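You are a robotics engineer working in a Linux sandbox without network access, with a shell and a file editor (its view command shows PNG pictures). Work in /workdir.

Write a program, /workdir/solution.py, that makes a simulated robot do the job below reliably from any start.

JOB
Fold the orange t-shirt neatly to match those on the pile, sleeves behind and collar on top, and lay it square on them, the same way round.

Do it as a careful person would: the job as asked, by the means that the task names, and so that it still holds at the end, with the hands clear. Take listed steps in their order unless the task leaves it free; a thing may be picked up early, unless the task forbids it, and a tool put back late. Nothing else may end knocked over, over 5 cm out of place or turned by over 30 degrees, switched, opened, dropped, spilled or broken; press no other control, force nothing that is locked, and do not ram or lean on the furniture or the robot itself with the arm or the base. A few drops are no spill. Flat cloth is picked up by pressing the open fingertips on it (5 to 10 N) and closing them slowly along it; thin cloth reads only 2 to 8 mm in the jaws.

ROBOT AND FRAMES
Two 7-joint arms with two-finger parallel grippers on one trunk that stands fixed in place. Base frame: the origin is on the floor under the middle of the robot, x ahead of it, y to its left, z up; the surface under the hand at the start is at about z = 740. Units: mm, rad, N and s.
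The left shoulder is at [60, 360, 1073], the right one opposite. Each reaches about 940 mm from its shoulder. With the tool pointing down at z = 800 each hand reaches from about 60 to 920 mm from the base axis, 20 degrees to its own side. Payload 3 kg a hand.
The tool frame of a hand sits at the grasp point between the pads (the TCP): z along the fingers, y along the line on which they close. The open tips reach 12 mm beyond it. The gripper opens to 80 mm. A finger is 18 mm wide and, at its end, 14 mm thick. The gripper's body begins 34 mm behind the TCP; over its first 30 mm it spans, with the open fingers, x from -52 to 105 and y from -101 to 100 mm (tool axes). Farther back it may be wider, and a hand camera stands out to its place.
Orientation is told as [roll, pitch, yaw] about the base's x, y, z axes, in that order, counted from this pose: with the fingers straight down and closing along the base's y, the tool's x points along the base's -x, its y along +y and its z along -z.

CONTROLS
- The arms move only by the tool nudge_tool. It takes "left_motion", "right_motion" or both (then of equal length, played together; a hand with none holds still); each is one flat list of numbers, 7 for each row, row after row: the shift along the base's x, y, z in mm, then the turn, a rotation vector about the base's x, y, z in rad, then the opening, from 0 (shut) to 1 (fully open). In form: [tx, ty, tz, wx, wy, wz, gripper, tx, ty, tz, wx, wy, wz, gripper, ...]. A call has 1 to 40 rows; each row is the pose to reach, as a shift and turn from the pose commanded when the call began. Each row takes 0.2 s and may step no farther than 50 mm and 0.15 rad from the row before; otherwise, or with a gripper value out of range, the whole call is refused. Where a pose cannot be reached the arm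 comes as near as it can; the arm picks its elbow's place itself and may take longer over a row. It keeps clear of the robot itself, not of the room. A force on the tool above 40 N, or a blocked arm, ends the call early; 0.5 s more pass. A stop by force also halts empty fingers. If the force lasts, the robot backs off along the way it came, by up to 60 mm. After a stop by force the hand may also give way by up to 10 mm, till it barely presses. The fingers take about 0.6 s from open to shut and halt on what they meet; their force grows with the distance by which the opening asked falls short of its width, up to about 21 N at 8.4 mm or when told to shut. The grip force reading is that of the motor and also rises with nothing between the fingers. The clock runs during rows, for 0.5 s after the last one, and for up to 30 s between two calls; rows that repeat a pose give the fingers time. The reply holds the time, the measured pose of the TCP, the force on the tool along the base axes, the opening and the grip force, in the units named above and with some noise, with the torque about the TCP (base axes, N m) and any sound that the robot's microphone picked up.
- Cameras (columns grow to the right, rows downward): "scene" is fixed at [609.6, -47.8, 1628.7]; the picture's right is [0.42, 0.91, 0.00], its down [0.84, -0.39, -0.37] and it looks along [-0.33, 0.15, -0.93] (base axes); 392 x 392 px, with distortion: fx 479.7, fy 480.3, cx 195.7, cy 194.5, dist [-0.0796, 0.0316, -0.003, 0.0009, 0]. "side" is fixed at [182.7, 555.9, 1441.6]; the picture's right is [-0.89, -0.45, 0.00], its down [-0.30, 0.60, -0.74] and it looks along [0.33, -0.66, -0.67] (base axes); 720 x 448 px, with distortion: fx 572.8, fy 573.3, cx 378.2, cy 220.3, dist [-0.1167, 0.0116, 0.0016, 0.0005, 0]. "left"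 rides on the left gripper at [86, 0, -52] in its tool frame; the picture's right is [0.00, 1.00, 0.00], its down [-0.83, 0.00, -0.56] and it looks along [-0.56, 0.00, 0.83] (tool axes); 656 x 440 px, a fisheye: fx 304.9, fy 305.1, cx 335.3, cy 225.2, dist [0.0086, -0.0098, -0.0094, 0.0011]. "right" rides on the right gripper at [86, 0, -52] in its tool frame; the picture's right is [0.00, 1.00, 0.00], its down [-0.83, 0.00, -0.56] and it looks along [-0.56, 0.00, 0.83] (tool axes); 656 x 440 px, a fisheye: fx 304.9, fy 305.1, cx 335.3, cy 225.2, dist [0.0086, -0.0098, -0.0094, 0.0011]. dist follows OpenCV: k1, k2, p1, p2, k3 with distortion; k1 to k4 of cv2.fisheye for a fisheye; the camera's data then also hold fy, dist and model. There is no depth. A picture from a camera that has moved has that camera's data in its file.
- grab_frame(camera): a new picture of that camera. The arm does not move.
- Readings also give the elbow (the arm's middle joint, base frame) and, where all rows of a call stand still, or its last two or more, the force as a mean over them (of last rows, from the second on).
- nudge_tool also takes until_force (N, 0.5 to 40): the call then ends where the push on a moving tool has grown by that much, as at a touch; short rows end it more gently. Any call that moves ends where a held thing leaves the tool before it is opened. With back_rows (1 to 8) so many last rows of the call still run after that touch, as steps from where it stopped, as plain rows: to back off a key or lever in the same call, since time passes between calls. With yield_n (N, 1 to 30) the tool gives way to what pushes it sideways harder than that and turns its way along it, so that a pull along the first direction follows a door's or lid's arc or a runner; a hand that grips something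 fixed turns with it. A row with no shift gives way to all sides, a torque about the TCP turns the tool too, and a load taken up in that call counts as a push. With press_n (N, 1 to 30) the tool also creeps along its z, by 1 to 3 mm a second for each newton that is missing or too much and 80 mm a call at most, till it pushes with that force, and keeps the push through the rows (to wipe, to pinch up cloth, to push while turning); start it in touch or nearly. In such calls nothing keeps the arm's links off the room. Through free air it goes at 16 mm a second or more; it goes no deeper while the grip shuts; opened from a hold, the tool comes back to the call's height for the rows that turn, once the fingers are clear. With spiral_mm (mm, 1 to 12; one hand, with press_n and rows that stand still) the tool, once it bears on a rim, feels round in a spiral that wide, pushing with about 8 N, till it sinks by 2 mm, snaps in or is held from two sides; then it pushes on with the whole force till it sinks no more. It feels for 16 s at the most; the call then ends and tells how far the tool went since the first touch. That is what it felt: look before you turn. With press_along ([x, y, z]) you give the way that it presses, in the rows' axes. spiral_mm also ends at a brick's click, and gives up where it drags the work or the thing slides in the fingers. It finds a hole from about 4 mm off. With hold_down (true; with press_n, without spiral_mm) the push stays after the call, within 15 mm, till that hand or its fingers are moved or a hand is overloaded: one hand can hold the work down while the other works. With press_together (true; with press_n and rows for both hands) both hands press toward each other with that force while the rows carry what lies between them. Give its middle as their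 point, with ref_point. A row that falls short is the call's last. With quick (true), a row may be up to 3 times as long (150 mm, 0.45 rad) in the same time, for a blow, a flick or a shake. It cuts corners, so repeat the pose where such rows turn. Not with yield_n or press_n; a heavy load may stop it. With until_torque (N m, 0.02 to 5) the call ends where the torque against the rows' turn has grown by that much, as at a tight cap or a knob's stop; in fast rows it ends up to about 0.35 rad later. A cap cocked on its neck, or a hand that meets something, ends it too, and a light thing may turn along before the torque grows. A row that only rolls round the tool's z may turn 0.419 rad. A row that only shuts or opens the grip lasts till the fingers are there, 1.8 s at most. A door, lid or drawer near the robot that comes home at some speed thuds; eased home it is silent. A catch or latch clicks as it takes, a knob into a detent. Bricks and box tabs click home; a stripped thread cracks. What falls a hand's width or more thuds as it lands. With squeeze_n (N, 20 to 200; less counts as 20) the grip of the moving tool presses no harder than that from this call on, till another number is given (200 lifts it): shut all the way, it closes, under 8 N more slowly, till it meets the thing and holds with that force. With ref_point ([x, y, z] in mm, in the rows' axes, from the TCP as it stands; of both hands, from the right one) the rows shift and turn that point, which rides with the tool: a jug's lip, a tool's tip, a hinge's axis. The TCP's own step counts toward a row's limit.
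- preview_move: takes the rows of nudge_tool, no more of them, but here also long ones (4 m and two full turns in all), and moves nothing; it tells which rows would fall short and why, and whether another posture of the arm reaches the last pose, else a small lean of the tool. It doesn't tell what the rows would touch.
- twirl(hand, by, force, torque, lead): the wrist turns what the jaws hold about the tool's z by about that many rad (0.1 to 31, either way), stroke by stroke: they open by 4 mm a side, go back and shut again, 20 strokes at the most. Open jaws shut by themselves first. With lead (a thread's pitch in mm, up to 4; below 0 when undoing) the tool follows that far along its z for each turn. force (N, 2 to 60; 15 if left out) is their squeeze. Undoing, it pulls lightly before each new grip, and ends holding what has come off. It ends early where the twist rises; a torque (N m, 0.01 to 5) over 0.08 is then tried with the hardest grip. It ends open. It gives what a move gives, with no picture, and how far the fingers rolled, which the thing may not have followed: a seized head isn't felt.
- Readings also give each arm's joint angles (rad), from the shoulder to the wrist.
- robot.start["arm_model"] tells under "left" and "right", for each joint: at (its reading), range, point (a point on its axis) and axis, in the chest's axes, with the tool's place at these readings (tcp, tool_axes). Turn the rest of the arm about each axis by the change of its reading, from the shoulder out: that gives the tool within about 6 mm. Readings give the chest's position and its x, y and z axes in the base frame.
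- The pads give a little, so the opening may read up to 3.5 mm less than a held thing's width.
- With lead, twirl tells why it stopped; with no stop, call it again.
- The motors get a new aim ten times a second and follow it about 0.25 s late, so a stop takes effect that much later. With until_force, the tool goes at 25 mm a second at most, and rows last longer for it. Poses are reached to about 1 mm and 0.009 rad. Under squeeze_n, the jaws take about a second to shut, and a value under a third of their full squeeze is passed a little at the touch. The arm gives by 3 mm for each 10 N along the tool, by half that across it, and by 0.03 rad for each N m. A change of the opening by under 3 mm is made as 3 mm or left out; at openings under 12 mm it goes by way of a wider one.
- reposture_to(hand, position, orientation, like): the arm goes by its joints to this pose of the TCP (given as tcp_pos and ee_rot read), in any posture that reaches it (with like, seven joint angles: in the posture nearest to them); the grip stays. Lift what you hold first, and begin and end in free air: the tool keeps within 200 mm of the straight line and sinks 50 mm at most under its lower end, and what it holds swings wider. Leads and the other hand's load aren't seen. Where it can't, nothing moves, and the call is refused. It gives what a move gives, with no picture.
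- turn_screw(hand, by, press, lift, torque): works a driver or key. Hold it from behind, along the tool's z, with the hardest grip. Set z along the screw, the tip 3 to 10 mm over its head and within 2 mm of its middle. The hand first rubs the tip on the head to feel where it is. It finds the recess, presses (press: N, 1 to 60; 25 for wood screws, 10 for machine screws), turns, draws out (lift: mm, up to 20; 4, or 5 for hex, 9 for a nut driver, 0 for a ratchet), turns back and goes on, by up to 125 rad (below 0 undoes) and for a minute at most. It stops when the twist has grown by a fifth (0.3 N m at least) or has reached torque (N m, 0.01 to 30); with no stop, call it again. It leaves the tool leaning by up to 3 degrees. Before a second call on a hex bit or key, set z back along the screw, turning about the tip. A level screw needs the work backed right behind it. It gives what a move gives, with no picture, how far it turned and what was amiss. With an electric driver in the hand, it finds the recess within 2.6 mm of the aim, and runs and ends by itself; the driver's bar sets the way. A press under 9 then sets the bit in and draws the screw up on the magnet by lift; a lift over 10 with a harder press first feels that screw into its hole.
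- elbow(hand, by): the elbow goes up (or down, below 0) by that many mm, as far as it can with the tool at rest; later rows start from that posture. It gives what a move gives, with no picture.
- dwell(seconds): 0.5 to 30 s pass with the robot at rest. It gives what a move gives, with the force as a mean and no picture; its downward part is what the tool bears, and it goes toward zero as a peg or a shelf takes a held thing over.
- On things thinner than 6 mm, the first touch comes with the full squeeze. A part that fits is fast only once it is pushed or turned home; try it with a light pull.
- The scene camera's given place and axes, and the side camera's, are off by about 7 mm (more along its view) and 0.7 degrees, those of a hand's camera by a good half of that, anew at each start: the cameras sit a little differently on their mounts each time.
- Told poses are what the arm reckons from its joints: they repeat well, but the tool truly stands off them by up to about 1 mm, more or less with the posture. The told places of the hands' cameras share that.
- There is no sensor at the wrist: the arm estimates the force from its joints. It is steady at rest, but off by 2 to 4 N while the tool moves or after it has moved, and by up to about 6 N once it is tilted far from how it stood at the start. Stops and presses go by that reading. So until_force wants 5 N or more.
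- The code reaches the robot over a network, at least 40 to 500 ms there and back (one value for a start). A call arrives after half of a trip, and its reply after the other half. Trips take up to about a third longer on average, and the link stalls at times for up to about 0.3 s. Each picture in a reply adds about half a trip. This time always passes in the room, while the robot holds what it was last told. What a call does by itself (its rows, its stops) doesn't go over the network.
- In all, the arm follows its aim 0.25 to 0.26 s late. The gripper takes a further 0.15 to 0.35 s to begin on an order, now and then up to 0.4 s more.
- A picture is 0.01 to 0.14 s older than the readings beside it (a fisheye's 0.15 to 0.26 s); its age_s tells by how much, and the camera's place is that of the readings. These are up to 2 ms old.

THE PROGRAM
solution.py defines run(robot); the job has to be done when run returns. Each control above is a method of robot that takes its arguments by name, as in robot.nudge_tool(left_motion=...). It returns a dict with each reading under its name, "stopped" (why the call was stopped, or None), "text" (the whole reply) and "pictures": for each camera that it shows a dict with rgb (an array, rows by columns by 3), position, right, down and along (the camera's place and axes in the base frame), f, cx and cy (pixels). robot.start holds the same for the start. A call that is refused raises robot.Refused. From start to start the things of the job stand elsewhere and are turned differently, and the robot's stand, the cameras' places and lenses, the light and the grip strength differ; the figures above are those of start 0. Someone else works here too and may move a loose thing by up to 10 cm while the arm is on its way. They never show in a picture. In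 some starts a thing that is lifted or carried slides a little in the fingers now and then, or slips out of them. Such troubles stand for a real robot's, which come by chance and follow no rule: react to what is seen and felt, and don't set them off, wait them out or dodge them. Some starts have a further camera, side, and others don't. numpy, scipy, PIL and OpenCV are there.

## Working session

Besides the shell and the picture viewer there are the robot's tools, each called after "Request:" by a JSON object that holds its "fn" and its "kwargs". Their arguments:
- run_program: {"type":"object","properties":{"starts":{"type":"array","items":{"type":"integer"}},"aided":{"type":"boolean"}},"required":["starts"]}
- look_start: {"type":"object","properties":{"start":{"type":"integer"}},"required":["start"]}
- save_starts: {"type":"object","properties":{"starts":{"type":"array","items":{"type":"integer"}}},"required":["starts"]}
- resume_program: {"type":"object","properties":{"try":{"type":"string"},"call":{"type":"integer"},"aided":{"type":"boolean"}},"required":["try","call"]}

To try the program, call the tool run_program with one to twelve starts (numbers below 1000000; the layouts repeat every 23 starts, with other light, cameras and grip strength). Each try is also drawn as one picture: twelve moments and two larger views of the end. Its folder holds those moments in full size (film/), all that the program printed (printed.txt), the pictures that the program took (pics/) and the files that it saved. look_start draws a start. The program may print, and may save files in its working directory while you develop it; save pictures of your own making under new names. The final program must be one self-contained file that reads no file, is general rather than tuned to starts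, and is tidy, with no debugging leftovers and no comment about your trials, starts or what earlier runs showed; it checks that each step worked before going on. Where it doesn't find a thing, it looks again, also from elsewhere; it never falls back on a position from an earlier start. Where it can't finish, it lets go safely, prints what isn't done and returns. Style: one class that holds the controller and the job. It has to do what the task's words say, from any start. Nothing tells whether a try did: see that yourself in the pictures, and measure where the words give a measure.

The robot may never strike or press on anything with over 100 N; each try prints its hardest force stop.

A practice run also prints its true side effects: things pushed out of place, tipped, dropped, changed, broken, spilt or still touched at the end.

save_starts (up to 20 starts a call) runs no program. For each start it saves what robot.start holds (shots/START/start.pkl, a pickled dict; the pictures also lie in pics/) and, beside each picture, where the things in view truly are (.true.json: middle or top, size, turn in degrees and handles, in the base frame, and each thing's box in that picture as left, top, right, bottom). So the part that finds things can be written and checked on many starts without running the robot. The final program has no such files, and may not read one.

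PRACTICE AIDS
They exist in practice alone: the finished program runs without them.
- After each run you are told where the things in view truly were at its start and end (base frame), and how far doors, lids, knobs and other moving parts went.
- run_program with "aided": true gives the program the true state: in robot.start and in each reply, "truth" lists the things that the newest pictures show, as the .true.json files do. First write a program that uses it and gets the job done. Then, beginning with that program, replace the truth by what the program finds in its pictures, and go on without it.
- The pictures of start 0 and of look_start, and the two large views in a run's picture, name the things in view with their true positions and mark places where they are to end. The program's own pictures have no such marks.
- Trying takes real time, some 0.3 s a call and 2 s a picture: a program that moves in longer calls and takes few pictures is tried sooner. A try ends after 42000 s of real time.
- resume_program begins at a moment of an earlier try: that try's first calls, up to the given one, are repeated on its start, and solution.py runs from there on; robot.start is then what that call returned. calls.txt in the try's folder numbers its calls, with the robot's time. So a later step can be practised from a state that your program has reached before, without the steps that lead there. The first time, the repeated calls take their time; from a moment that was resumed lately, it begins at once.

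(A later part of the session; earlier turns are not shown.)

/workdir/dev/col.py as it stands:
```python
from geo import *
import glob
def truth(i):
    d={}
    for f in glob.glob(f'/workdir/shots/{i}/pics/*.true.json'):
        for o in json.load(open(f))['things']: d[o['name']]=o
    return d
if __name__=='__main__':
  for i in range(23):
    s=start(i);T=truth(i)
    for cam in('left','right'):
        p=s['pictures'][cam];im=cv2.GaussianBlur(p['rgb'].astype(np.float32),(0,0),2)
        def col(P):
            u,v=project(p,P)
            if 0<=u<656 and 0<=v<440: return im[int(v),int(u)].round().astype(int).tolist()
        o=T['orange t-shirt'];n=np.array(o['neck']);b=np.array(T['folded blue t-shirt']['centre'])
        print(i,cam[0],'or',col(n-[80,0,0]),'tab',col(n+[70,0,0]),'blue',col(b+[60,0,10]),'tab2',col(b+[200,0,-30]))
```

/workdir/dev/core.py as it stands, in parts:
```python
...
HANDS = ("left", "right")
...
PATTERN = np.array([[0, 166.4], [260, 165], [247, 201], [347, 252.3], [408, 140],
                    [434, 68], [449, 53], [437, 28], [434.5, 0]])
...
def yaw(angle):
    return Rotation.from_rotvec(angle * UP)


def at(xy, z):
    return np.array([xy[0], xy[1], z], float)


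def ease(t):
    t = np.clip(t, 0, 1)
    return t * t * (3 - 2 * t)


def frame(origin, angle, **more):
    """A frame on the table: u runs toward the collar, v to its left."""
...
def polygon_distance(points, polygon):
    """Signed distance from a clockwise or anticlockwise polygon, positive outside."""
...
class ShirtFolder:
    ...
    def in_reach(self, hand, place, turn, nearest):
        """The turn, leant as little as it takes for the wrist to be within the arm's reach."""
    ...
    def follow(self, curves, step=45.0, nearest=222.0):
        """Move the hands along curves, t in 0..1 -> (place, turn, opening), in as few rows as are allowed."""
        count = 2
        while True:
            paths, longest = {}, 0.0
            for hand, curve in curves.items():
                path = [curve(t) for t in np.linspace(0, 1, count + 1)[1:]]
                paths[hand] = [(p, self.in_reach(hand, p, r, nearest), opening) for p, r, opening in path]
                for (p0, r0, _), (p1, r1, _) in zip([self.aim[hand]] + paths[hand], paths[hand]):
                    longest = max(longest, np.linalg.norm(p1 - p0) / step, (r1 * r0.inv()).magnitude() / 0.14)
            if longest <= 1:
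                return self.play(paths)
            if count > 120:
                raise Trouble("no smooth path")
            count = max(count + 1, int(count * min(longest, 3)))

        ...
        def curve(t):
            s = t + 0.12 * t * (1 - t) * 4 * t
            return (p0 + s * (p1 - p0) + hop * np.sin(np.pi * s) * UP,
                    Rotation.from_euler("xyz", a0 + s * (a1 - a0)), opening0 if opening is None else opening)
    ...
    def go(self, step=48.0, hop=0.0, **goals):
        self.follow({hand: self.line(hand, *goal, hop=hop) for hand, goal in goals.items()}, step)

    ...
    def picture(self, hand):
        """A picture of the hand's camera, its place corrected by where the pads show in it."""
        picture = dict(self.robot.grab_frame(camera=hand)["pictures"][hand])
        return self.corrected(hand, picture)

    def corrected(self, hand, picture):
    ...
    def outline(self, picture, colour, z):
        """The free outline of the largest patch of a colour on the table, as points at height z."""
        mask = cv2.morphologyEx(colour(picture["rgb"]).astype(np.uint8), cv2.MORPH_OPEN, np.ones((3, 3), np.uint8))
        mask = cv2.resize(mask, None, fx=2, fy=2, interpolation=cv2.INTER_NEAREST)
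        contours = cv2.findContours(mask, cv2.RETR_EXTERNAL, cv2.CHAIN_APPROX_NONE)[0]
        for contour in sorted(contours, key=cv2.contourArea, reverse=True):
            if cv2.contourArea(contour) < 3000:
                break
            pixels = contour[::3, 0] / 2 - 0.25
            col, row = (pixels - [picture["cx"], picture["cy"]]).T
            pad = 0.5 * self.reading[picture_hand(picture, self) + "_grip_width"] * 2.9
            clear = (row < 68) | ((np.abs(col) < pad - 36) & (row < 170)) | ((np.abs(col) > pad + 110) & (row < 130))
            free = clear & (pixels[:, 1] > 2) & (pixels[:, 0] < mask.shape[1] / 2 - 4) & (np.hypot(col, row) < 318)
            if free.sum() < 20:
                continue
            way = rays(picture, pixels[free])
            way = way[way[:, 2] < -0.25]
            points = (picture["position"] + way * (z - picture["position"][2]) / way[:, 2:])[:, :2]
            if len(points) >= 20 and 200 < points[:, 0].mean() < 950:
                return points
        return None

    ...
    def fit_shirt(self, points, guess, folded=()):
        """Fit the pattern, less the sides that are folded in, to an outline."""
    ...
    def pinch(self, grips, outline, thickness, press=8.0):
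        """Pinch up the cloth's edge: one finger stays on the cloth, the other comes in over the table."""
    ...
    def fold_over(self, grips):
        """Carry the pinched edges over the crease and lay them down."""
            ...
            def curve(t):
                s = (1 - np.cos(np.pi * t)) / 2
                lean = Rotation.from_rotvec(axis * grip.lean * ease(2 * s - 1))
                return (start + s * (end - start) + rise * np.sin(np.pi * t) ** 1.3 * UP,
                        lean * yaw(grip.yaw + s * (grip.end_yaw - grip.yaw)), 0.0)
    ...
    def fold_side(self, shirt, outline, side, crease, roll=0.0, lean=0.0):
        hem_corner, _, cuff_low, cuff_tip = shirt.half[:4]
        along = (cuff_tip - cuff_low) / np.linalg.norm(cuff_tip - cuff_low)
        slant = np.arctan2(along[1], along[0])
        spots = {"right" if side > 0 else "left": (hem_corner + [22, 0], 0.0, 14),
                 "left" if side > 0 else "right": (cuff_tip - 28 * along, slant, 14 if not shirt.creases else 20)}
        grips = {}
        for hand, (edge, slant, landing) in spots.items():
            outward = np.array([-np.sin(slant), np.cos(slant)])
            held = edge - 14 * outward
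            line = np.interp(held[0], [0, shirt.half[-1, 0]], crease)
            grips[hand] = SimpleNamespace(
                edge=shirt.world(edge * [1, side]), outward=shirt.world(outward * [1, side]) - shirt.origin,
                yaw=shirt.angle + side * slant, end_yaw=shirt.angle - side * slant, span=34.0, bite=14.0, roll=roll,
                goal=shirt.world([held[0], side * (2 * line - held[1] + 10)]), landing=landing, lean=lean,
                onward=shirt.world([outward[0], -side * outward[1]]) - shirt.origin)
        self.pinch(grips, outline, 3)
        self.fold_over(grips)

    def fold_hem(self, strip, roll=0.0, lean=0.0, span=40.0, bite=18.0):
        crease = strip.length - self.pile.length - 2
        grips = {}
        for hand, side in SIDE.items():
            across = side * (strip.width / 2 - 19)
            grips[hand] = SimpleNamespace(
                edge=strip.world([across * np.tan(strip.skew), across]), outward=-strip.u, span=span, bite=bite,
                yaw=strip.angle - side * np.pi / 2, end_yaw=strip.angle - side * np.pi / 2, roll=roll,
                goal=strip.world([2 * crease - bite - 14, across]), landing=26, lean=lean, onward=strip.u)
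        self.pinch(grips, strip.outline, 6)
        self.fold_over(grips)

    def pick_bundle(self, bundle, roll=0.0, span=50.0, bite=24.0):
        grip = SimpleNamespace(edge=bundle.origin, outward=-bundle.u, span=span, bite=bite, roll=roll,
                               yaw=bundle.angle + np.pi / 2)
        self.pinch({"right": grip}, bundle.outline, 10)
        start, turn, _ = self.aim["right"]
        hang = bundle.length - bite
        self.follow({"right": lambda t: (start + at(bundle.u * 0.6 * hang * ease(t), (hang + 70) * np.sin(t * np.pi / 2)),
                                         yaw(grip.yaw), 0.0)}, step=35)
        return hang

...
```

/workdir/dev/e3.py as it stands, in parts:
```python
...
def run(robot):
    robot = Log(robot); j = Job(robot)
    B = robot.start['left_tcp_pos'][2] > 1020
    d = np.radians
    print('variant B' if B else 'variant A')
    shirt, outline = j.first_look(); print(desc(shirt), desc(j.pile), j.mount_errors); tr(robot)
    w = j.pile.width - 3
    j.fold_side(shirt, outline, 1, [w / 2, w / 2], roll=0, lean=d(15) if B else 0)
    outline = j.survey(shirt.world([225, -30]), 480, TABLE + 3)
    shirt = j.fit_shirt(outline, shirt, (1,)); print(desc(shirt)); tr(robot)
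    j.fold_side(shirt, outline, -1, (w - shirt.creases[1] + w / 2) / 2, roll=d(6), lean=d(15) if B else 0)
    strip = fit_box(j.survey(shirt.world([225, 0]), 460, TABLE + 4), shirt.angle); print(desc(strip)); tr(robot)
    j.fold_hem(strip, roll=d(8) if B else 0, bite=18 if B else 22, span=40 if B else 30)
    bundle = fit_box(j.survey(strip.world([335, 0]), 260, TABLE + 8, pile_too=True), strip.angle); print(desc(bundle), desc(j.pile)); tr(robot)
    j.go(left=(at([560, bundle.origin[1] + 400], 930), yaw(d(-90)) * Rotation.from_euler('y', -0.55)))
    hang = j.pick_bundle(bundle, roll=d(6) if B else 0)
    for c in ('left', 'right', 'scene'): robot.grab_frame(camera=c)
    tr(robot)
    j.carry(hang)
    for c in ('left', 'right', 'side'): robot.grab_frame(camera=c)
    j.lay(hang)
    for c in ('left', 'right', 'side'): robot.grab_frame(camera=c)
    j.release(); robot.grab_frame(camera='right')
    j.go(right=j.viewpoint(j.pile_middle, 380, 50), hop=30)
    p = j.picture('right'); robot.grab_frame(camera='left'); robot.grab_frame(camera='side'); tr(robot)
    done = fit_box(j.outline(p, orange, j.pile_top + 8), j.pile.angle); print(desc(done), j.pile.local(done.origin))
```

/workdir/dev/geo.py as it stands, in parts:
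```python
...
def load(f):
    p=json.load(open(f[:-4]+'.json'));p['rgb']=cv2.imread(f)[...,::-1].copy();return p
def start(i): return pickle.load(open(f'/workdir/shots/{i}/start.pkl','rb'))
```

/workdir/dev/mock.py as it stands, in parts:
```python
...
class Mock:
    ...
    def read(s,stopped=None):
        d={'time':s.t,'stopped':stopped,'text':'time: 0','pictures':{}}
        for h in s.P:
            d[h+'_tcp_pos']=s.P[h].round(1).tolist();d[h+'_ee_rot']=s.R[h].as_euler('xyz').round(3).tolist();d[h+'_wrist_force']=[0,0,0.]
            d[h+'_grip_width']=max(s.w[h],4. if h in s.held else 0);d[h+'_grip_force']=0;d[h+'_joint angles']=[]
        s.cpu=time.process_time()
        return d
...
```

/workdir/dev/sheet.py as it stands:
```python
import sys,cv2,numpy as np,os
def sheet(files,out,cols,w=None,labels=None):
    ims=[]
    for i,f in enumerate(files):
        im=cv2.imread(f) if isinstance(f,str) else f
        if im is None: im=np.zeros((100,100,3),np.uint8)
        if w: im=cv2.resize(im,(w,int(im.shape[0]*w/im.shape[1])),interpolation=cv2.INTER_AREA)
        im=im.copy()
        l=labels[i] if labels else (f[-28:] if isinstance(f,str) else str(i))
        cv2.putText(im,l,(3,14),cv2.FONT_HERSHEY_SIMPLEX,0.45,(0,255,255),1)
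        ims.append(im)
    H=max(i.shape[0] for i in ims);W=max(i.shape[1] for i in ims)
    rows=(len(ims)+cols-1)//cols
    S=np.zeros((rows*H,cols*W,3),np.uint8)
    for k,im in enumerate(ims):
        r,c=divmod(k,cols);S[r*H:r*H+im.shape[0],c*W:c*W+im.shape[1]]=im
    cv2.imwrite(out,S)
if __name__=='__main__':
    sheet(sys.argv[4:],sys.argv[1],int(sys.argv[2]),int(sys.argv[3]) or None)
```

```bash
cd /workdir; python3 - <<'E'
s=open('dev/core.py').read()
s=s.replace('''                path = [curve(t) for t in np.linspace(0, 1, count + 1)[1:]]
                paths[hand] = [(p, self.in_reach(hand, p, r, nearest), opening) for p, r, opening in path]
''','''                times = np.linspace(0, 1, count + 1)
                path = [(p, self.in_reach(hand, p, r, nearest), opening) for p, r, opening in map(curve, times)]
                carried = (self.aim[hand][1] * path[0][1].inv()).as_rotvec()
                paths[hand] = [(p, Rotation.from_rotvec(carried * max(0, 1 - 2 * t)) * r, opening)
                               for t, (p, r, opening) in zip(times, path)][1:]
''')
open('dev/core.py','w').write(s)
E
cat dev/core.py dev/dbg.py dev/e3.py > solution.py; python3 dev/mock.py 11 1 | cut -c1-200 | grep -E '^#[0-9]+ t|==' | tail -36
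```

```text
#60 t=86.2 real=3 rows=3  | r [288.2, -380.0, 898.0] r[-9, 1, -89] Fz0.0 w49.9 g0 j[]
#62 t=89.8 real=3 rows=14  | r [392.7, -378.7, 1042.4] r[0, 19, 0] Fz0.0 w79.9 g0 j[]
== start 11 time 90.1 cpu 1.2 calls 65
#1 t=2.1 real=0 rows=6  | l [525.0, 125.0, 1144.2] r[0, 10, 0] Fz0.0 w79.9 g0 j[] | r [587.4, -342.0, 1042.4] r[0, 19, 0] Fz0.0 w79.9 g0 j[]
#4 t=6.2 real=0 rows=16  | l [648.9, 337.3, 807.0] r[0, 0, 35] Fz0.0 w34.0 g0 j[] | r [363.1, 224.1, 807.0] r[0, 0, 8] Fz0.0 w34.0 g0 j[]
#7 t=7.7 real=1 rows=3  | l [648.4, 337.3, 758.0] r[0, 0, 35] Fz0.0 w34.0 g0 j[] | r [362.5, 224.1, 758.0] r[0, 0, 8] Fz0.0 w34.0 g0 j[]
#8 t=11.3 real=1 rows=15  | l [657.0, 325.0, 758.0] r[0, 0, 35] Fz0.0 w4.0 g0 j[] | r [364.6, 209.3, 758.0] r[0, 0, 8] Fz0.0 w4.0 g0 j[]
#11 t=15.0 real=1 rows=14  | l [693.7, 67.9, 766.0] r[15, 0, -19] Fz0.0 w4.0 g0 j[] | r [379.8, 99.8, 766.0] r[15, 0, 8] Fz0.0 w4.0 g0 j[]
#12 t=15.8 real=1 rows=1  | l [693.7, 67.9, 766.0] r[15, 0, -19] Fz0.0 w26.0 g0 j[] | r [379.8, 99.8, 766.0] r[15, 0, 8] Fz0.0 w26.0 g0 j[]
#13 t=17.8 real=1 rows=7  | l [678.9, 25.4, 821.0] r[15, 0, -19] Fz0.0 w26.0 g0 j[] | r [386.0, 55.2, 821.0] r[15, 0, 8] Fz0.0 w26.0 g0 j[]
#14 t=20.4 real=1 rows=10  | l [523.9, 94.5, 1144.2] r[0, 10, 0] Fz0.0 w79.9 g0 j[] | r [531.6, -235.5, 980.0] r[0, 0, 0] Fz0.0 w79.9 g0 j[]
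#16 t=23.1 real=1 rows=10  | l [410.1, -112.2, 807.0] r[6, 0, 8] Fz0.0 w34.0 g0 j[] | r [716.1, -142.7, 807.0] r[6, 0, -19] Fz0.0 w34.0 g0 j[]
#19 t=24.6 real=1 rows=3  | l [410.9, -111.6, 758.0] r[6, 0, 8] Fz0.0 w34.0 g0 j[] | r [716.5, -142.8, 758.0] r[6, 0, -19] Fz0.0 w34.0 g0 j[]
#20 t=28.2 real=1 rows=15  | l [408.8, -96.8, 758.0] r[6, 0, 8] Fz0.0 w4.0 g0 j[] | r [721.4, -128.6, 758.0] r[6, 0, -19] Fz0.0 w4.0 g0 j[]
#23 t=31.9 real=1 rows=14  | l [393.1, 15.3, 766.0] r[-15, 0, 8] Fz0.0 w4.0 g0 j[] | r [685.9, 130.1, 772.0] r[-15, -8, 35] Fz0.0 w4.0 g0 j[]
#24 t=32.7 real=1 rows=1  | l [393.1, 15.3, 766.0] r[-15, 0, 8] Fz0.0 w26.0 g0 j[] | r [685.9, 130.1, 772.0] r[-15, -8, 35] Fz0.0 w26.0 g0 j[]
#25 t=34.7 real=2 rows=7  | l [386.9, 59.8, 821.0] r[-15, 0, 8] Fz0.0 w26.0 g0 j[] | r [660.0, 166.9, 827.0] r[-15, -8, 35] Fz0.0 w26.0 g0 j[]
#26 t=37.5 real=2 rows=11  | l [525.5, 123.8, 1133.7] r[0, 10, 0] Fz0.0 w79.9 g0 j[] | r [527.5, -206.2, 980.0] r[0, 0, 0] Fz0.0 w79.9 g0 j[]
#28 t=41.2 real=2 rows=15  | l [351.9, 128.2, 807.0] r[8, 0, -82] Fz0.0 w40.0 g0 j[] | r [372.6, -21.1, 807.0] r[-8, 0, 98] Fz0.0 w40.0 g0 j[]
#31 t=42.7 real=2 rows=3  | l [352.8, 127.2, 761.0] r[8, 0, -82] Fz0.0 w40.0 g0 j[] | r [372.9, -19.7, 761.0] r[-8, 0, 98] Fz0.0 w40.0 g0 j[]
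#32 t=46.3 real=2 rows=15  | l [370.6, 129.7, 761.0] r[8, 0, -82] Fz0.0 w4.0 g0 j[] | r [390.8, -17.3, 761.0] r[-8, 0, 98] Fz0.0 w4.0 g0 j[]
#35 t=51.3 real=2 rows=21  | l [757.1, 182.8, 778.0] r[0, 0, -82] Fz0.0 w4.0 g0 j[] | r [777.0, 35.9, 778.0] r[-13, -5, 98] Fz0.0 w4.0 g0 j[]
#36 t=52.1 real=2 rows=1  | l [757.1, 182.8, 778.0] r[0, 0, -82] Fz0.0 w26.0 g0 j[] | r [777.0, 35.9, 778.0] r[-13, -5, 98] Fz0.0 w26.0 g0 j[]
#37 t=54.2 real=2 rows=7  | l [801.7, 188.9, 833.0] r[0, 0, -82] Fz0.0 w26.0 g0 j[] | r [821.6, 42.0, 833.0] r[-26, -9, 100] Fz0.0 w26.0 g0 j[]
#38 t=58.0 real=2 rows=16  | l [688.7, 139.5, 1028.0] r[0, 14, 0] Fz0.0 w79.9 g0 j[] | r [581.5, -336.8, 1042.4] r[0, 19, 0] Fz0.0 w79.9 g0 j[]
#41 t=61.9 real=2 rows=15  | l [560.0, 483.1, 930.0] r[0, -32, -90] Fz0.0 w79.9 g0 j[]
#42 t=65.5 real=2 rows=15  | r [577.5, 83.0, 807.0] r[-6, 0, 98] Fz0.0 w49.9 g0 j[]
#44 t=66.6 real=2 rows=2  | r [577.6, 82.6, 765.0] r[-6, 0, 98] Fz0.0 w49.9 g0 j[]
#45 t=70.2 real=2 rows=15  | r [600.4, 85.8, 765.0] r[-6, 0, 98] Fz0.0 w4.0 g0 j[]
#47 t=73.6 real=3 rows=13  | r [723.8, 103.0, 1042.7] r[-11, -6, 99] Fz0.0 w4.0 g0 j[]
#51 t=80.1 real=3 rows=28  | r [711.4, -342.5, 1026.7] r[0, 0, -92] Fz0.0 w4.0 g0 j[]
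#55 t=84.2 real=3 rows=16  | r [477.1, -333.2, 808.0] r[0, 0, -92] Fz0.0 w4.0 g0 j[]
#59 t=85.3 real=3 rows=1  | r [477.1, -333.2, 808.0] r[0, 0, -92] Fz0.0 w49.9 g0 j[]
#60 t=86.5 real=3 rows=3  | r [477.1, -333.2, 898.0] r[0, 0, -92] Fz0.0 w49.9 g0 j[]
#62 t=90.0 real=3 rows=14  | r [581.6, -336.8, 1042.4] r[0, 19, 0] Fz0.0 w79.9 g0 j[]
== start 1 time 90.3 cpu 1.2 calls 65
```

```bash
cd /workdir; python3 - <<'E'
s=open('dev/core.py').read()
s=s.replace('''        self.pinch(grips, strip.outline, 6)
''','''        self.pinch(grips, strip.outline, 6)
        pull = -strip.u * max(0.0, strip.world([strip.length, 0])[0] - 735)
        if np.linalg.norm(pull) > 5:
            self.go(step=18, **{hand: (self.aim[hand][0] + at(pull, 6), yaw(grips[hand].yaw)) for hand in grips})
            for grip in grips.values():
                grip.goal = grip.goal + pull
''').replace('''        self.fold_over(grips)

    def pick_bundle''','''        self.fold_over(grips)
        return strip.world([crease + self.pile.length / 2, 0]) + pull

    def pick_bundle''').replace("0.6 * hang * ease(t)","0.35 * hang * ease(t)")
open('dev/core.py','w').write(s)
s=open('dev/e3.py').read()
s=s.replace("d(15)","d(12)").replace("    j.fold_hem(","    mid = j.fold_hem(").replace("strip.world([335, 0])","mid")
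open('dev/e3.py','w').write(s)
E
cat dev/core.py dev/dbg.py dev/e3.py > solution.py; python3 dev/mock.py 11 1 2>&1| cut -c1-200 | grep -E '^#3[0-9] t|==|rror|Trouble' | tail -36
```

```text
#31 t=42.6 real=2 rows=3  | l [264.4, 76.9, 761.0] r[0, 0, -81] Fz0.0 w30.0 g0 j[] | r [286.4, -70.0, 761.0] r[0, 0, 99] Fz0.0 w30.0 g0 j[]
#32 t=46.2 real=2 rows=15  | l [277.3, 78.8, 761.0] r[0, 0, -81] Fz0.0 w4.0 g0 j[] | r [299.3, -68.1, 761.0] r[0, 0, 99] Fz0.0 w4.0 g0 j[]
#35 t=51.3 real=2 rows=21  | l [656.7, 136.3, 778.0] r[0, 0, -81] Fz0.0 w4.0 g0 j[] | r [678.6, -10.6, 778.0] r[0, 0, 99] Fz0.0 w4.0 g0 j[]
#36 t=52.1 real=2 rows=1  | l [656.7, 136.3, 778.0] r[0, 0, -81] Fz0.0 w26.0 g0 j[] | r [678.6, -10.6, 778.0] r[0, 0, 99] Fz0.0 w26.0 g0 j[]
#37 t=54.1 real=2 rows=7  | l [701.2, 143.0, 833.0] r[0, 0, -81] Fz0.0 w26.0 g0 j[] | r [723.1, -3.9, 833.0] r[0, 0, 99] Fz0.0 w26.0 g0 j[]
#38 t=57.7 real=2 rows=15  | l [590.8, 92.2, 1028.0] r[0, 15, 0] Fz0.0 w79.9 g0 j[] | r [392.4, -378.7, 1042.4] r[0, 19, 0] Fz0.0 w79.9 g0 j[]
== start 11 time 90.0 cpu 1.1 calls 65
#31 t=42.6 real=2 rows=3  | l [352.8, 127.2, 761.0] r[8, 0, -82] Fz0.0 w40.0 g0 j[] | r [372.9, -19.7, 761.0] r[-8, 0, 98] Fz0.0 w40.0 g0 j[]
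#32 t=46.2 real=2 rows=15  | l [370.6, 129.7, 761.0] r[8, 0, -82] Fz0.0 w4.0 g0 j[] | r [390.8, -17.3, 761.0] r[-8, 0, 98] Fz0.0 w4.0 g0 j[]
#35 t=48.0 real=2 rows=5  | l [297.0, 119.5, 767.0] r[0, 0, -82] Fz0.0 w4.0 g0 j[] | r [317.1, -27.4, 767.0] r[0, 0, 98] Fz0.0 w4.0 g0 j[]
#36 t=52.8 real=2 rows=21  | l [683.4, 172.7, 778.0] r[0, 0, -82] Fz0.0 w4.0 g0 j[] | r [703.4, 25.8, 778.0] r[0, 0, 98] Fz0.0 w4.0 g0 j[]
#37 t=53.6 real=2 rows=1  | l [683.4, 172.7, 778.0] r[0, 0, -82] Fz0.0 w26.0 g0 j[] | r [703.4, 25.8, 778.0] r[0, 0, 98] Fz0.0 w26.0 g0 j[]
#38 t=55.6 real=2 rows=7  | l [728.0, 178.8, 833.0] r[0, 0, -82] Fz0.0 w26.0 g0 j[] | r [748.0, 31.9, 833.0] r[-3, -1, 98] Fz0.0 w26.0 g0 j[]
#39 t=59.3 real=2 rows=15  | l [613.2, 129.1, 1028.0] r[0, 14, 0] Fz0.0 w79.9 g0 j[] | r [581.5, -336.8, 1042.4] r[0, 19, 0] Fz0.0 w79.9 g0 j[]
== start 1 time 92.3 cpu 1.0 calls 66
```

Request:
{"fn": "run_program", "kwargs": {"starts": [11,1], "aided": true}}

```text
start 11: the program crashed; ended at 4 s after 3 calls; force stops 0; side effects: none; picture: runs/006_start11/film.png
truly, at the start (base frame, mm): orange t-shirt middle [498.0, 36.0, 742.0], its own corners (two of the hem, then the upper outer ends) [[294.0, -164.0, 742.0], [244.0, 166.0, 742.0], [573.0, 303.0, 743.0], [650.0, -196.0, 743.0]], the middle of its top edge [698.0, 67.0, 742.0], 100% lying open; folded blue t-shirt middle [379.0, -379.0, 771.0], turned -89.0 degrees; folded green t-shirt middle [389.0, -375.0, 750.0], turned -91.0 degrees
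truly, at the end (base frame, mm): orange t-shirt middle [498.0, 36.0, 742.0], its own corners (two of the hem, then the upper outer ends) [[294.0, -164.0, 742.0], [244.0, 166.0, 742.0], [573.0, 303.0, 743.0], [650.0, -196.0, 743.0]], the middle of its top edge [698.0, 67.0, 742.0], 100% lying open
variant A
#1 t=3.2 real=11 rows=8  | l [425.9, 73.1, 1144.3] r[0, 10, 0] Fz-0.4 w80.0 g0 j[0.4, -0.2, 0.2, 2.1, 0.1, 1.4, 0.6] | r [598.0, -4.8, 1042.8] r[0, 19, 0] Fz-0.4 w80.0 g0 j[0.3, 0.5, 0.3, 1.4, 0.1, 1.5, 0.6]
#2 grab_frame {'camera': 'left'}
#3 grab_frame {'camera': 'right'}
Traceback (most recent call last):
  File "solution.py", line 539, in run
    shirt, outline = j.first_look(); print(desc(shirt), desc(j.pile), j.mount_errors); tr(robot)
                     ~~~~~~~~~~~~^^
  File "solution.py", line 498, in first_look
    outline = self.survey(guess.world([230, 0]), 480, TABLE + 2, pile_too=True)
  File "solution.py", line 326, in survey
    self.measure_pile(self.picture("right"))
    ~~~~~~~~~~~~~~~~~^^^^^^^^^^^^^^^^^^^^^^^
  File "solution.py", line 333, in measure_pile
    self.pile_middle = self.pile.world([self.pile.length / 2, 0])
                       ^^^^^^^^^^^^^^^
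AttributeError: 'NoneType' object has no attribute 'world'

start 1: the program crashed; ended at 7 s after 4 calls; force stops 0; side effects: none; picture: runs/006_start1/film.png
truly, at the start (base frame, mm): orange t-shirt middle [594.0, 85.0, 742.0], its own corners (two of the hem, then the upper outer ends) [[388.0, -112.0, 742.0], [342.0, 218.0, 742.0], [672.0, 351.0, 743.0], [743.0, -149.0, 743.0]], the middle of its top edge [795.0, 113.0, 742.0], 100% lying open; folded blue t-shirt middle [568.0, -337.0, 771.0], turned -92.0 degrees; folded green t-shirt middle [578.0, -336.0, 750.0], turned -95.0 degrees
truly, at the end (base frame, mm): orange t-shirt middle [594.0, 85.0, 742.0], its own corners (two of the hem, then the upper outer ends) [[388.0, -112.0, 742.0], [342.0, 218.0, 742.0], [672.0, 351.0, 743.0], [743.0, -149.0, 743.0]], the middle of its top edge [795.0, 113.0, 742.0], 100% lying open; folded blue t-shirt middle [568.0, -337.0, 771.0], turned -92.0 degrees
7578217,  0.26144265]), array([-0.10999493,  5.0261712 ,  0.25983477])], 'right': [array([-0.18207233, -3.06944611, -1.26262031]), array([-0.18207233, -3.06944611, -1.26262031]), array([-0.6082789 , -3.09579335, -0.85312542])]}
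   TRUTH {'name': 'orange t-shirt', 'centre': [594.0, 85.0, 742.0], 'corners': [[342.0, 218.0, 742.0], [388.0, -112.0, 742.0], [743.0, -149.0, 743.0], [672.0, 351.0, 743.0]], 'top_z': 749.0, 'own_corners': [[388.0, -112.0, 742.0], [342.0, 218.0, 742.0], [672.0, 351.0, 743.0], [743.0, -149.0, 743.0]], 'lies_open': 1.0, 'neck': [795.0, 113.0, 742.0]}
   TRUTH {'name': 'folded blue t-shirt', 'centre': [568.0, -337.0, 771.0], 'size': [189.0, 229.0, 21.0], 'yaw': -92.0, 'tilt': 0, 'foot_top_z': [761.0, 782.0]}
   TRUTH {'name': 'folded green t-shirt', 'centre': [578.0, -336.0, 750.0], 'size': [189.0, 229.0, 21.0], 'yaw': -95.0, 'tilt': 0, 'foot_top_z': [738.0, 762.0]}
#4 t=7.1 real=27 rows=11  | l [559.5, 190.1, 1062.2] r[-1, 6, 8] Fz10.0 w33.8 g0 j[-0.2, -0.0, 0.5, 2.1, 0.1, 1.1, 0.4] | r [584.0, 50.7, 996.2] r[-2, 17, 0] Fz-9.9 w34.2 g0 j[-0.2, 1.3, 1.5, 1.3, -1.0, 1.8, 1.1]
   TEXT ['right hand out of reach, approached as far as the arm can: row 3 (row 3: the arm would meet the other arm; short by 27.0 mm and 0.017 rad)']
Traceback (most recent call last):
  File "solution.py", line 541, in run
    j.fold_side(shirt, outline, 1, [w / 2, w / 2], roll=0, lean=d(12) if B else 0)
    ~~~~~~~~~~~^^^^^^^^^^^^^^^^^^^^^^^^^^^^^^^^^^^^^^^^^^^^^^^^^^^^^^^^^^^^^^^^^^^
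  File "solution.py", line 433, in fold_side
    self.pinch(grips, outline, 3)
    ~~~~~~~~~~^^^^^^^^^^^^^^^^^^^
  File "solution.py", line 367, in pinch
    self.go(hop=20, **{hand: over(grip, 55) for hand, grip in grips.items()})
    ~~~~~~~^^^^^^^^^^^^^^^^^^^^^^^^^^^^^^^^^^^^^^^^^^^^^^^^^^^^^^^^^^^^^^^^^^
  File "solution.py", line 236, in go
    self.follow({hand: self.line(hand, *goal, hop=hop) for hand, goal in goals.items()}, step)
    ~~~~~~~~~~~^^^^^^^^^^^^^^^^^^^^^^^^^^^^^^^^^^^^^^^^^^^^^^^^^^^^^^^^^^^^^^^^^^^^^^^^^^^^^^^
  File "solution.py", line 217, in follow
    return self.play(paths)
           ~~~~~~~~~^^^^^^^
  File "solution.py", line 201, in play
    raise Trouble("a hand fell short of its place")
<run_path>.Trouble: a hand fell short of its place
```

```bash
cd /workdir; ls -la --time-style=full-iso runs/006_start1 runs/006_start11 | grep -E 'solution|printed|runs'; cat runs/006_start1/printed.txt | head -8 | cut -c1-600; python3 dev/sheet.py dev/s1.png 3 656 runs/006_start11/pics/000_left.png runs/006_start11/pics/00[1-9]*.png runs/006_start1/pics/00[1-9]*.png runs/006_start1/film/11*.png
```

```text
runs/006_start1:
-rw-r--r-- 1 agent agent   3242 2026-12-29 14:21:33.180761221 +0000 printed.txt
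-rw-r--r-- 1 agent agent  28181 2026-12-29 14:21:05.124025091 +0000 solution.py
runs/006_start11:
-rw-r--r-- 1 agent agent   1179 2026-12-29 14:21:20.604761786 +0000 printed.txt
-rw-r--r-- 1 agent agent  28181 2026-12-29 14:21:03.847435428 +0000 solution.py
variant B
#1 t=2.3 real=8 rows=6  | l [525.9, 131.4, 1142.4] r[0, 10, 0] Fz1.1 w79.9 g0 j[0.2, -0.0, 0.3, 1.9, 0.1, 1.4, 0.4] | r [650.6, -0.3, 1042.3] r[0, 19, 0] Fz-0.6 w79.9 g0 j[0.4, 0.7, 0.2, 1.0, 0.1, 1.7, 0.5]
   TEXT ['left hand out of reach, approached as far as the arm can: row 6 (row 6: the arm would meet the other arm; short by 8.0 mm and 0.0 rad)']
#2 grab_frame {'camera': 'left'}
#3 grab_frame {'camera': 'right'}
{'origin': [365.3, 54.3], 'angle': 8.3, 'scale': 0.992, 'creases': {}, 'misfit': 4.2, 'jut': 9.9} {'origin': [457.9, -339.1], 'angle': -1.2, 'length': 215.0, 'width': 177.8, 'taper': 3.4, 'skew': -0.0, 'collar': 3.9, 'jut': 2.7} {'left': [array([-0.24828266,  5.07578217,  0.26144265]), array([-0.24828266,  5.07578217,  0.26144265]), array([-0.10999493,  5.0261712 ,  0.25983477])], 'right': [array([-0.18207233, -3.06944611, -1.26262031]), array([-0.18207233, -3.06944611, -1.26262031]), array([-0.6082789 , -3.09579335, -0.85312542])]}
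   TRUTH {'name': 'orange t-shirt', 'centre': [594.0, 85.0, 742.0], 'corners': [[342.0, 218.0, 742.0], [388.0, -112.0, 742.0], [743.0, -149.0, 743.0], [672.0, 351.0, 743.0]], 'top_z': 749.0, 'own_corners': [[388.0, -112.0, 742.0], [342.0, 218.0, 742.0], [672.0, 351.0, 743.0], [743.0, -149.0, 743.0]], 'lies_open': 1.0, 'neck': [795.0, 113.0, 742.0]}
   TRUTH {'name': 'folded blue t-shirt', 'centre': [568.0, -337.0, 771.0], 'size': [189.0, 229.0, 21.0], 'yaw': -92.0, 'tilt': 0, 'foot_top_z': [761.0, 782.0]}
```

View /workdir/dev/s1.png

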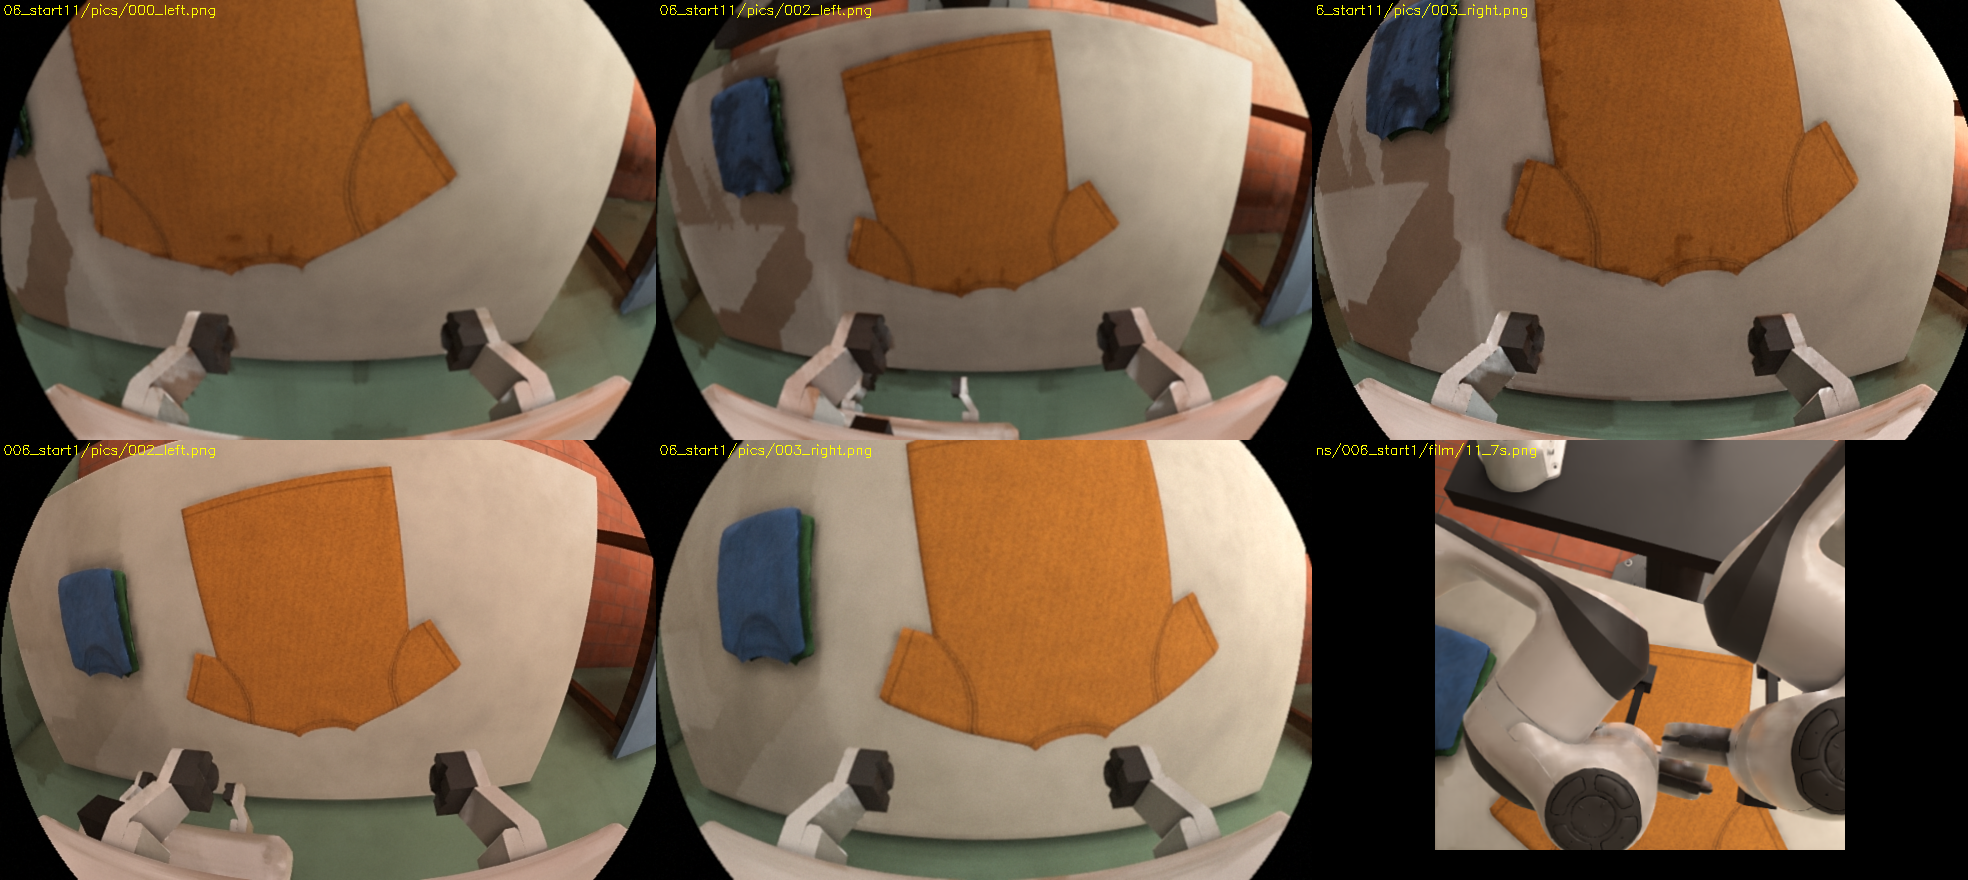

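```bash
cd /workdir/dev; cat > t1.py <<'E'
import sys,time
from geo import *
from col import truth
exec(open('core.py').read()); exec(open('dbg.py').read())
class R: pass
ims=[]
for i in range(23):
    r=R();r.start=start(i);j=ShirtFolder(r);T=truth(i)
    out=[]
    for h in HANDS:
        p=j.corrected(h,dict(r.start['pictures'][h]))
        b=j.outline(p,blue,774);o=j.outline(p,orange,742)
        out.append((None if b is None else (b.mean(0)-T['folded blue t-shirt']['centre'][:2]).round().tolist()))
        s=j.fit_shirt(o,frame([o[:,0].max()-450,o[:,1].mean()],0));out.append((round(s.scale,3),round(s.misfit,1),(s.world([434.5*s.scale,0])-T['orange t-shirt']['neck'][:2]).round().tolist()))
        if i in(1,3,11):
            im=p['rgb'][...,::-1].copy()
            for c,col in((orange,(0,255,0)),(blue,(0,0,255))): cv2.drawContours(im,cv2.findContours(c(p['rgb']).astype(np.uint8),cv2.RETR_LIST,cv2.CHAIN_APPROX_NONE)[0],-1,col,1)
            ims.append(im)
    print(i,*[str(x).replace('np.float64','') for x in out])
from sheet import sheet
sheet(ims,'s1.png',3)
E
python3 t1.py
```

```text
0 [59.0, 67.0] ((0.995), (4.8), [1.0, 1.0]) [28.0, 3.0] ((1.009), (5.2), [0.0, -2.0])
1 [257.0, 1341.0] ((0.991), (4.5), [-2.0, 6.0]) [-11.0, 1.0] ((0.981), (5.3), [-8.0, -10.0])
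2 [357.0, 1344.0] ((0.995), (5.6), [-1.0, 2.0]) [-6.0, 11.0] ((0.994), (5.0), [-2.0, -2.0])
3 None ((1.004), (4.8), [-5.0, 2.0]) [32.0, 3.0] ((1.002), (5.0), [-1.0, -3.0])
4 [319.0, 1290.0] ((1.006), (4.9), [-3.0, -2.0]) [-18.0, 7.0] ((1.026), (5.4), [-8.0, 5.0])
5 [50.0, 66.0] ((1.004), (4.5), [-2.0, -0.0]) [1.0, 2.0] ((0.987), (4.7), [-2.0, -8.0])
6 [415.0, 1413.0] ((1.003), (5.1), [3.0, 2.0]) [92.0, 6.0] ((0.996), (4.4), [-5.0, -7.0])
7 [329.0, 1390.0] ((0.984), (5.1), [-6.0, 4.0]) [12.0, 4.0] ((0.999), (5.1), [-6.0, -2.0])
8 [288.0, 1342.0] ((0.999), (4.9), [0.0, 2.0]) [-11.0, 0.0] ((0.988), (5.3), [-1.0, -8.0])
9 [266.0, 1414.0] ((0.986), (4.1), [-4.0, 6.0]) [52.0, 9.0] ((0.983), (3.6), [-3.0, -10.0])
10 [360.0, 1286.0] ((1.005), (4.8), [1.0, 2.0]) [89.0, -7.0] ((0.999), (4.3), [-3.0, -8.0])
11 [429.0, 1240.0] ((1.011), (5.4), [-3.0, -4.0]) [100.0, 5.0] ((1.02), (4.3), [9.0, 2.0])
12 [407.0, 1320.0] ((1.015), (4.9), [-1.0, -1.0]) [80.0, -13.0] ((0.987), (4.2), [-8.0, -7.0])
13 [382.0, 1339.0] ((1.017), (4.1), [-2.0, 0.0]) [83.0, -6.0] ((1.009), (3.9), [-6.0, -7.0])
14 [405.0, 1308.0] ((1.001), (4.4), [-2.0, 2.0]) [49.0, 3.0] ((1.0), (5.1), [3.0, -5.0])
15 [296.0, 1336.0] ((1.004), (4.8), [-4.0, 2.0]) [-8.0, 6.0] ((1.0), (5.8), [-2.0, -1.0])
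16 None ((1.004), (4.9), [1.0, 1.0]) [48.0, 0.0] ((1.035), (5.3), [-3.0, 4.0])
17 None ((1.056), (4.9), [-5.0, -3.0]) [60.0, 6.0] ((0.988), (5.6), [-1.0, -6.0])
18 [30.0, 48.0] ((1.011), (4.3), [9.0, -2.0]) [-15.0, 2.0] ((0.988), (4.4), [-2.0, -6.0])
19 [68.0, 81.0] ((1.005), (4.9), [3.0, 2.0]) [-11.0, -1.0] ((1.004), (5.4), [-4.0, -6.0])
20 None ((1.019), (5.0), [0.0, -3.0]) [85.0, 7.0] ((0.994), (5.3), [-4.0, -5.0])
21 [355.0, 1244.0] ((1.008), (5.6), [0.0, -0.0]) [66.0, 0.0] ((0.993), (4.9), [-6.0, -6.0])
22 [11.0, 60.0] ((0.983), (5.1), [-10.0, 3.0]) [50.0, 2.0] ((1.003), (4.1), [-4.0, -9.0])
```

View /workdir/dev/s1.png

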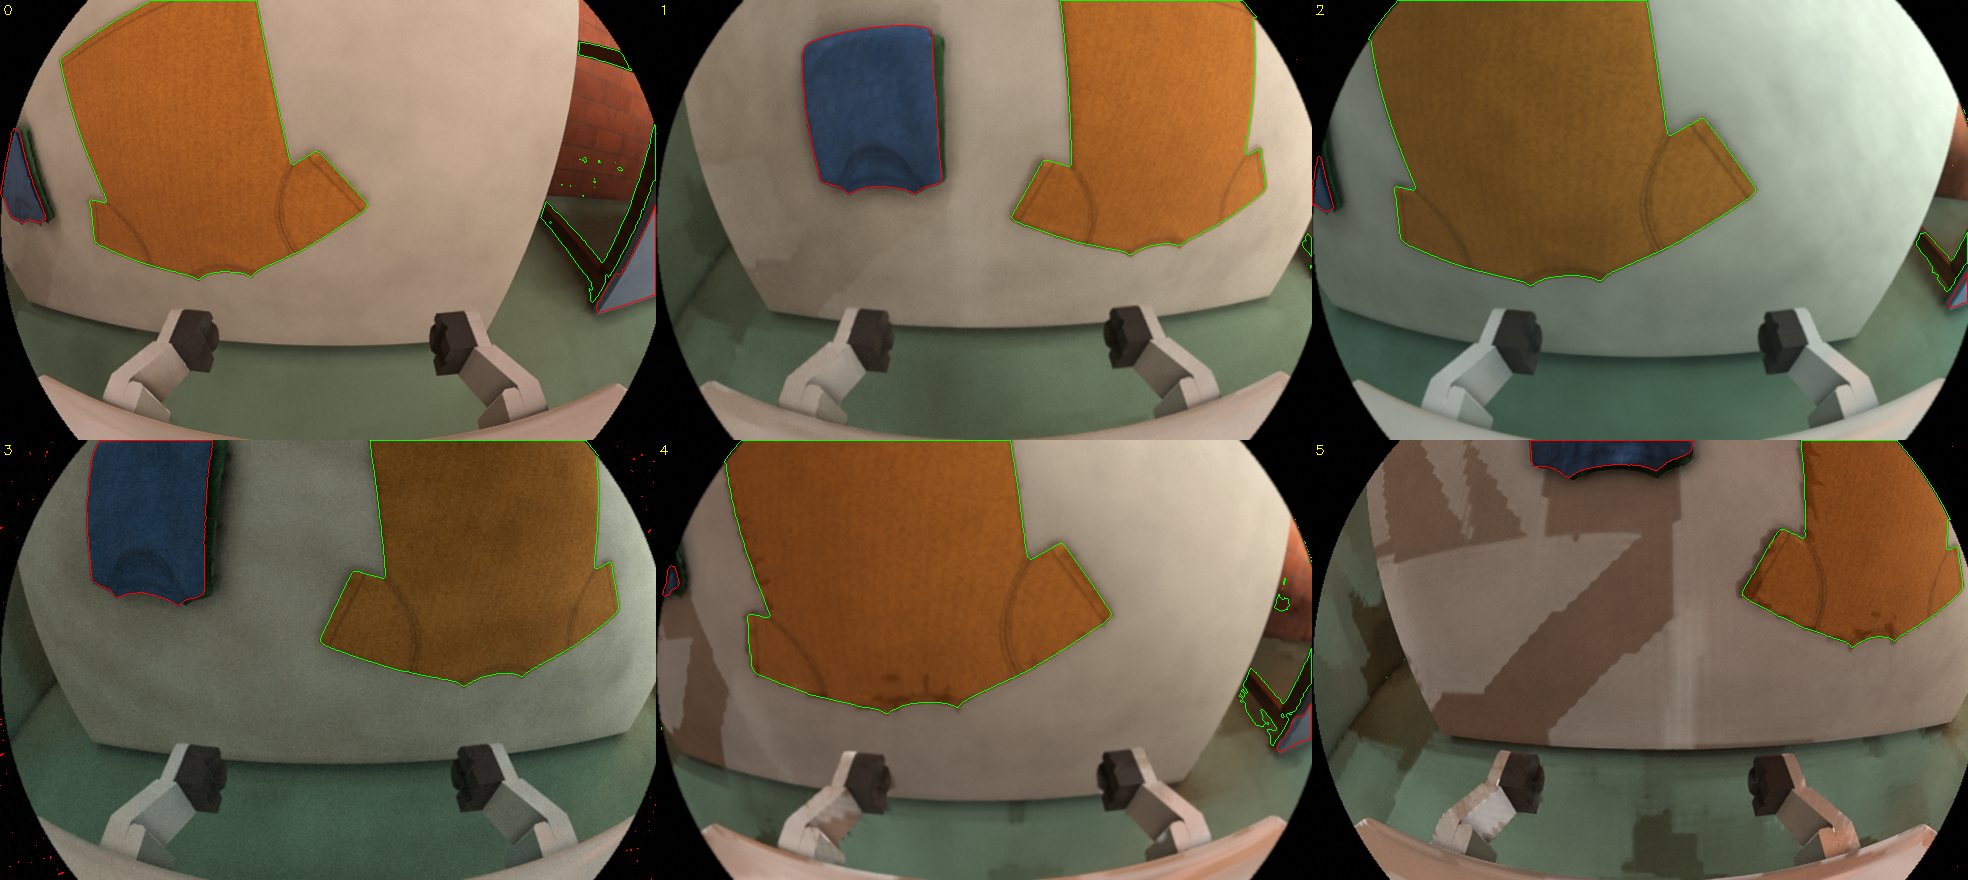

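```bash
cd /workdir/dev; sed -i 's/if len(points) >= 20 and 200 < points\[:, 0\].mean() < 950:/if len(points) >= 20 and (np.abs(points.mean(0) - [575, 0]) < [375, 680]).all():/' core.py
cat > t2.py <<'E'
from geo import *
from col import truth
exec(open('core.py').read())
class R: pass
pts=[];full=[]
for i in range(23):
    r=R();r.start=start(i);j=ShirtFolder(r);T=truth(i)['orange t-shirt']
    for h in HANDS:
        p=j.corrected(h,dict(r.start['pictures'][h]));o=j.outline(p,orange,742)
        s=j.fit_shirt(o,frame([o[:,0].max()-450,o[:,1].mean()],0))
        pts.append(s.local(o)[::4]/s.scale)
    if i in (1,11):
        p=load(f'../runs/006_start{i}/pics/002_left.png');p={k:(np.array(v) if isinstance(v,list) else v) for k,v in p.items()}
        o=j.outline(p,orange,742);s=j.fit_shirt(o,s);full.append(s.local(o)/s.scale)
pts=np.vstack(pts+full*3);pts[:,1]=np.abs(pts[:,1])
im=np.zeros((940,560,3),np.uint8)
for u,v in pts: cv2.circle(im,(int(v*2+10),int(920-u*2)),0,(255,255,255))
cv2.polylines(im,[np.stack([PATTERN[:,1]*2+10,920-PATTERN[:,0]*2],1).astype(np.int32)],False,(0,0,255))
def f(x):
    h=PATTERN+x.reshape(-1,2);h[-1,1]=0
    return np.append(polygon_distance(pts[::5],np.vstack([h,h[-2::-1]*[1,-1]])),0.3*x)
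r=least_squares(f,np.zeros(PATTERN.size),loss='soft_l1');H=PATTERN+r.x.reshape(-1,2);print(H.round(1).tolist(),np.percentile(abs(r.fun),90))
cv2.polylines(im,[np.stack([H[:,1]*2+10,920-H[:,0]*2],1).astype(np.int32)],False,(0,255,0))
cv2.imwrite('t1.png',im)
E
python3 t2.py
```

```text
[[0.5, 165.8], [265.7, 164.0], [250.2, 203.2], [341.3, 259.6], [397.1, 163.3], [438.2, 63.0], [446.7, 53.2], [435.6, 28.4], [432.0, 0.0]] 2.0711205919048976
```

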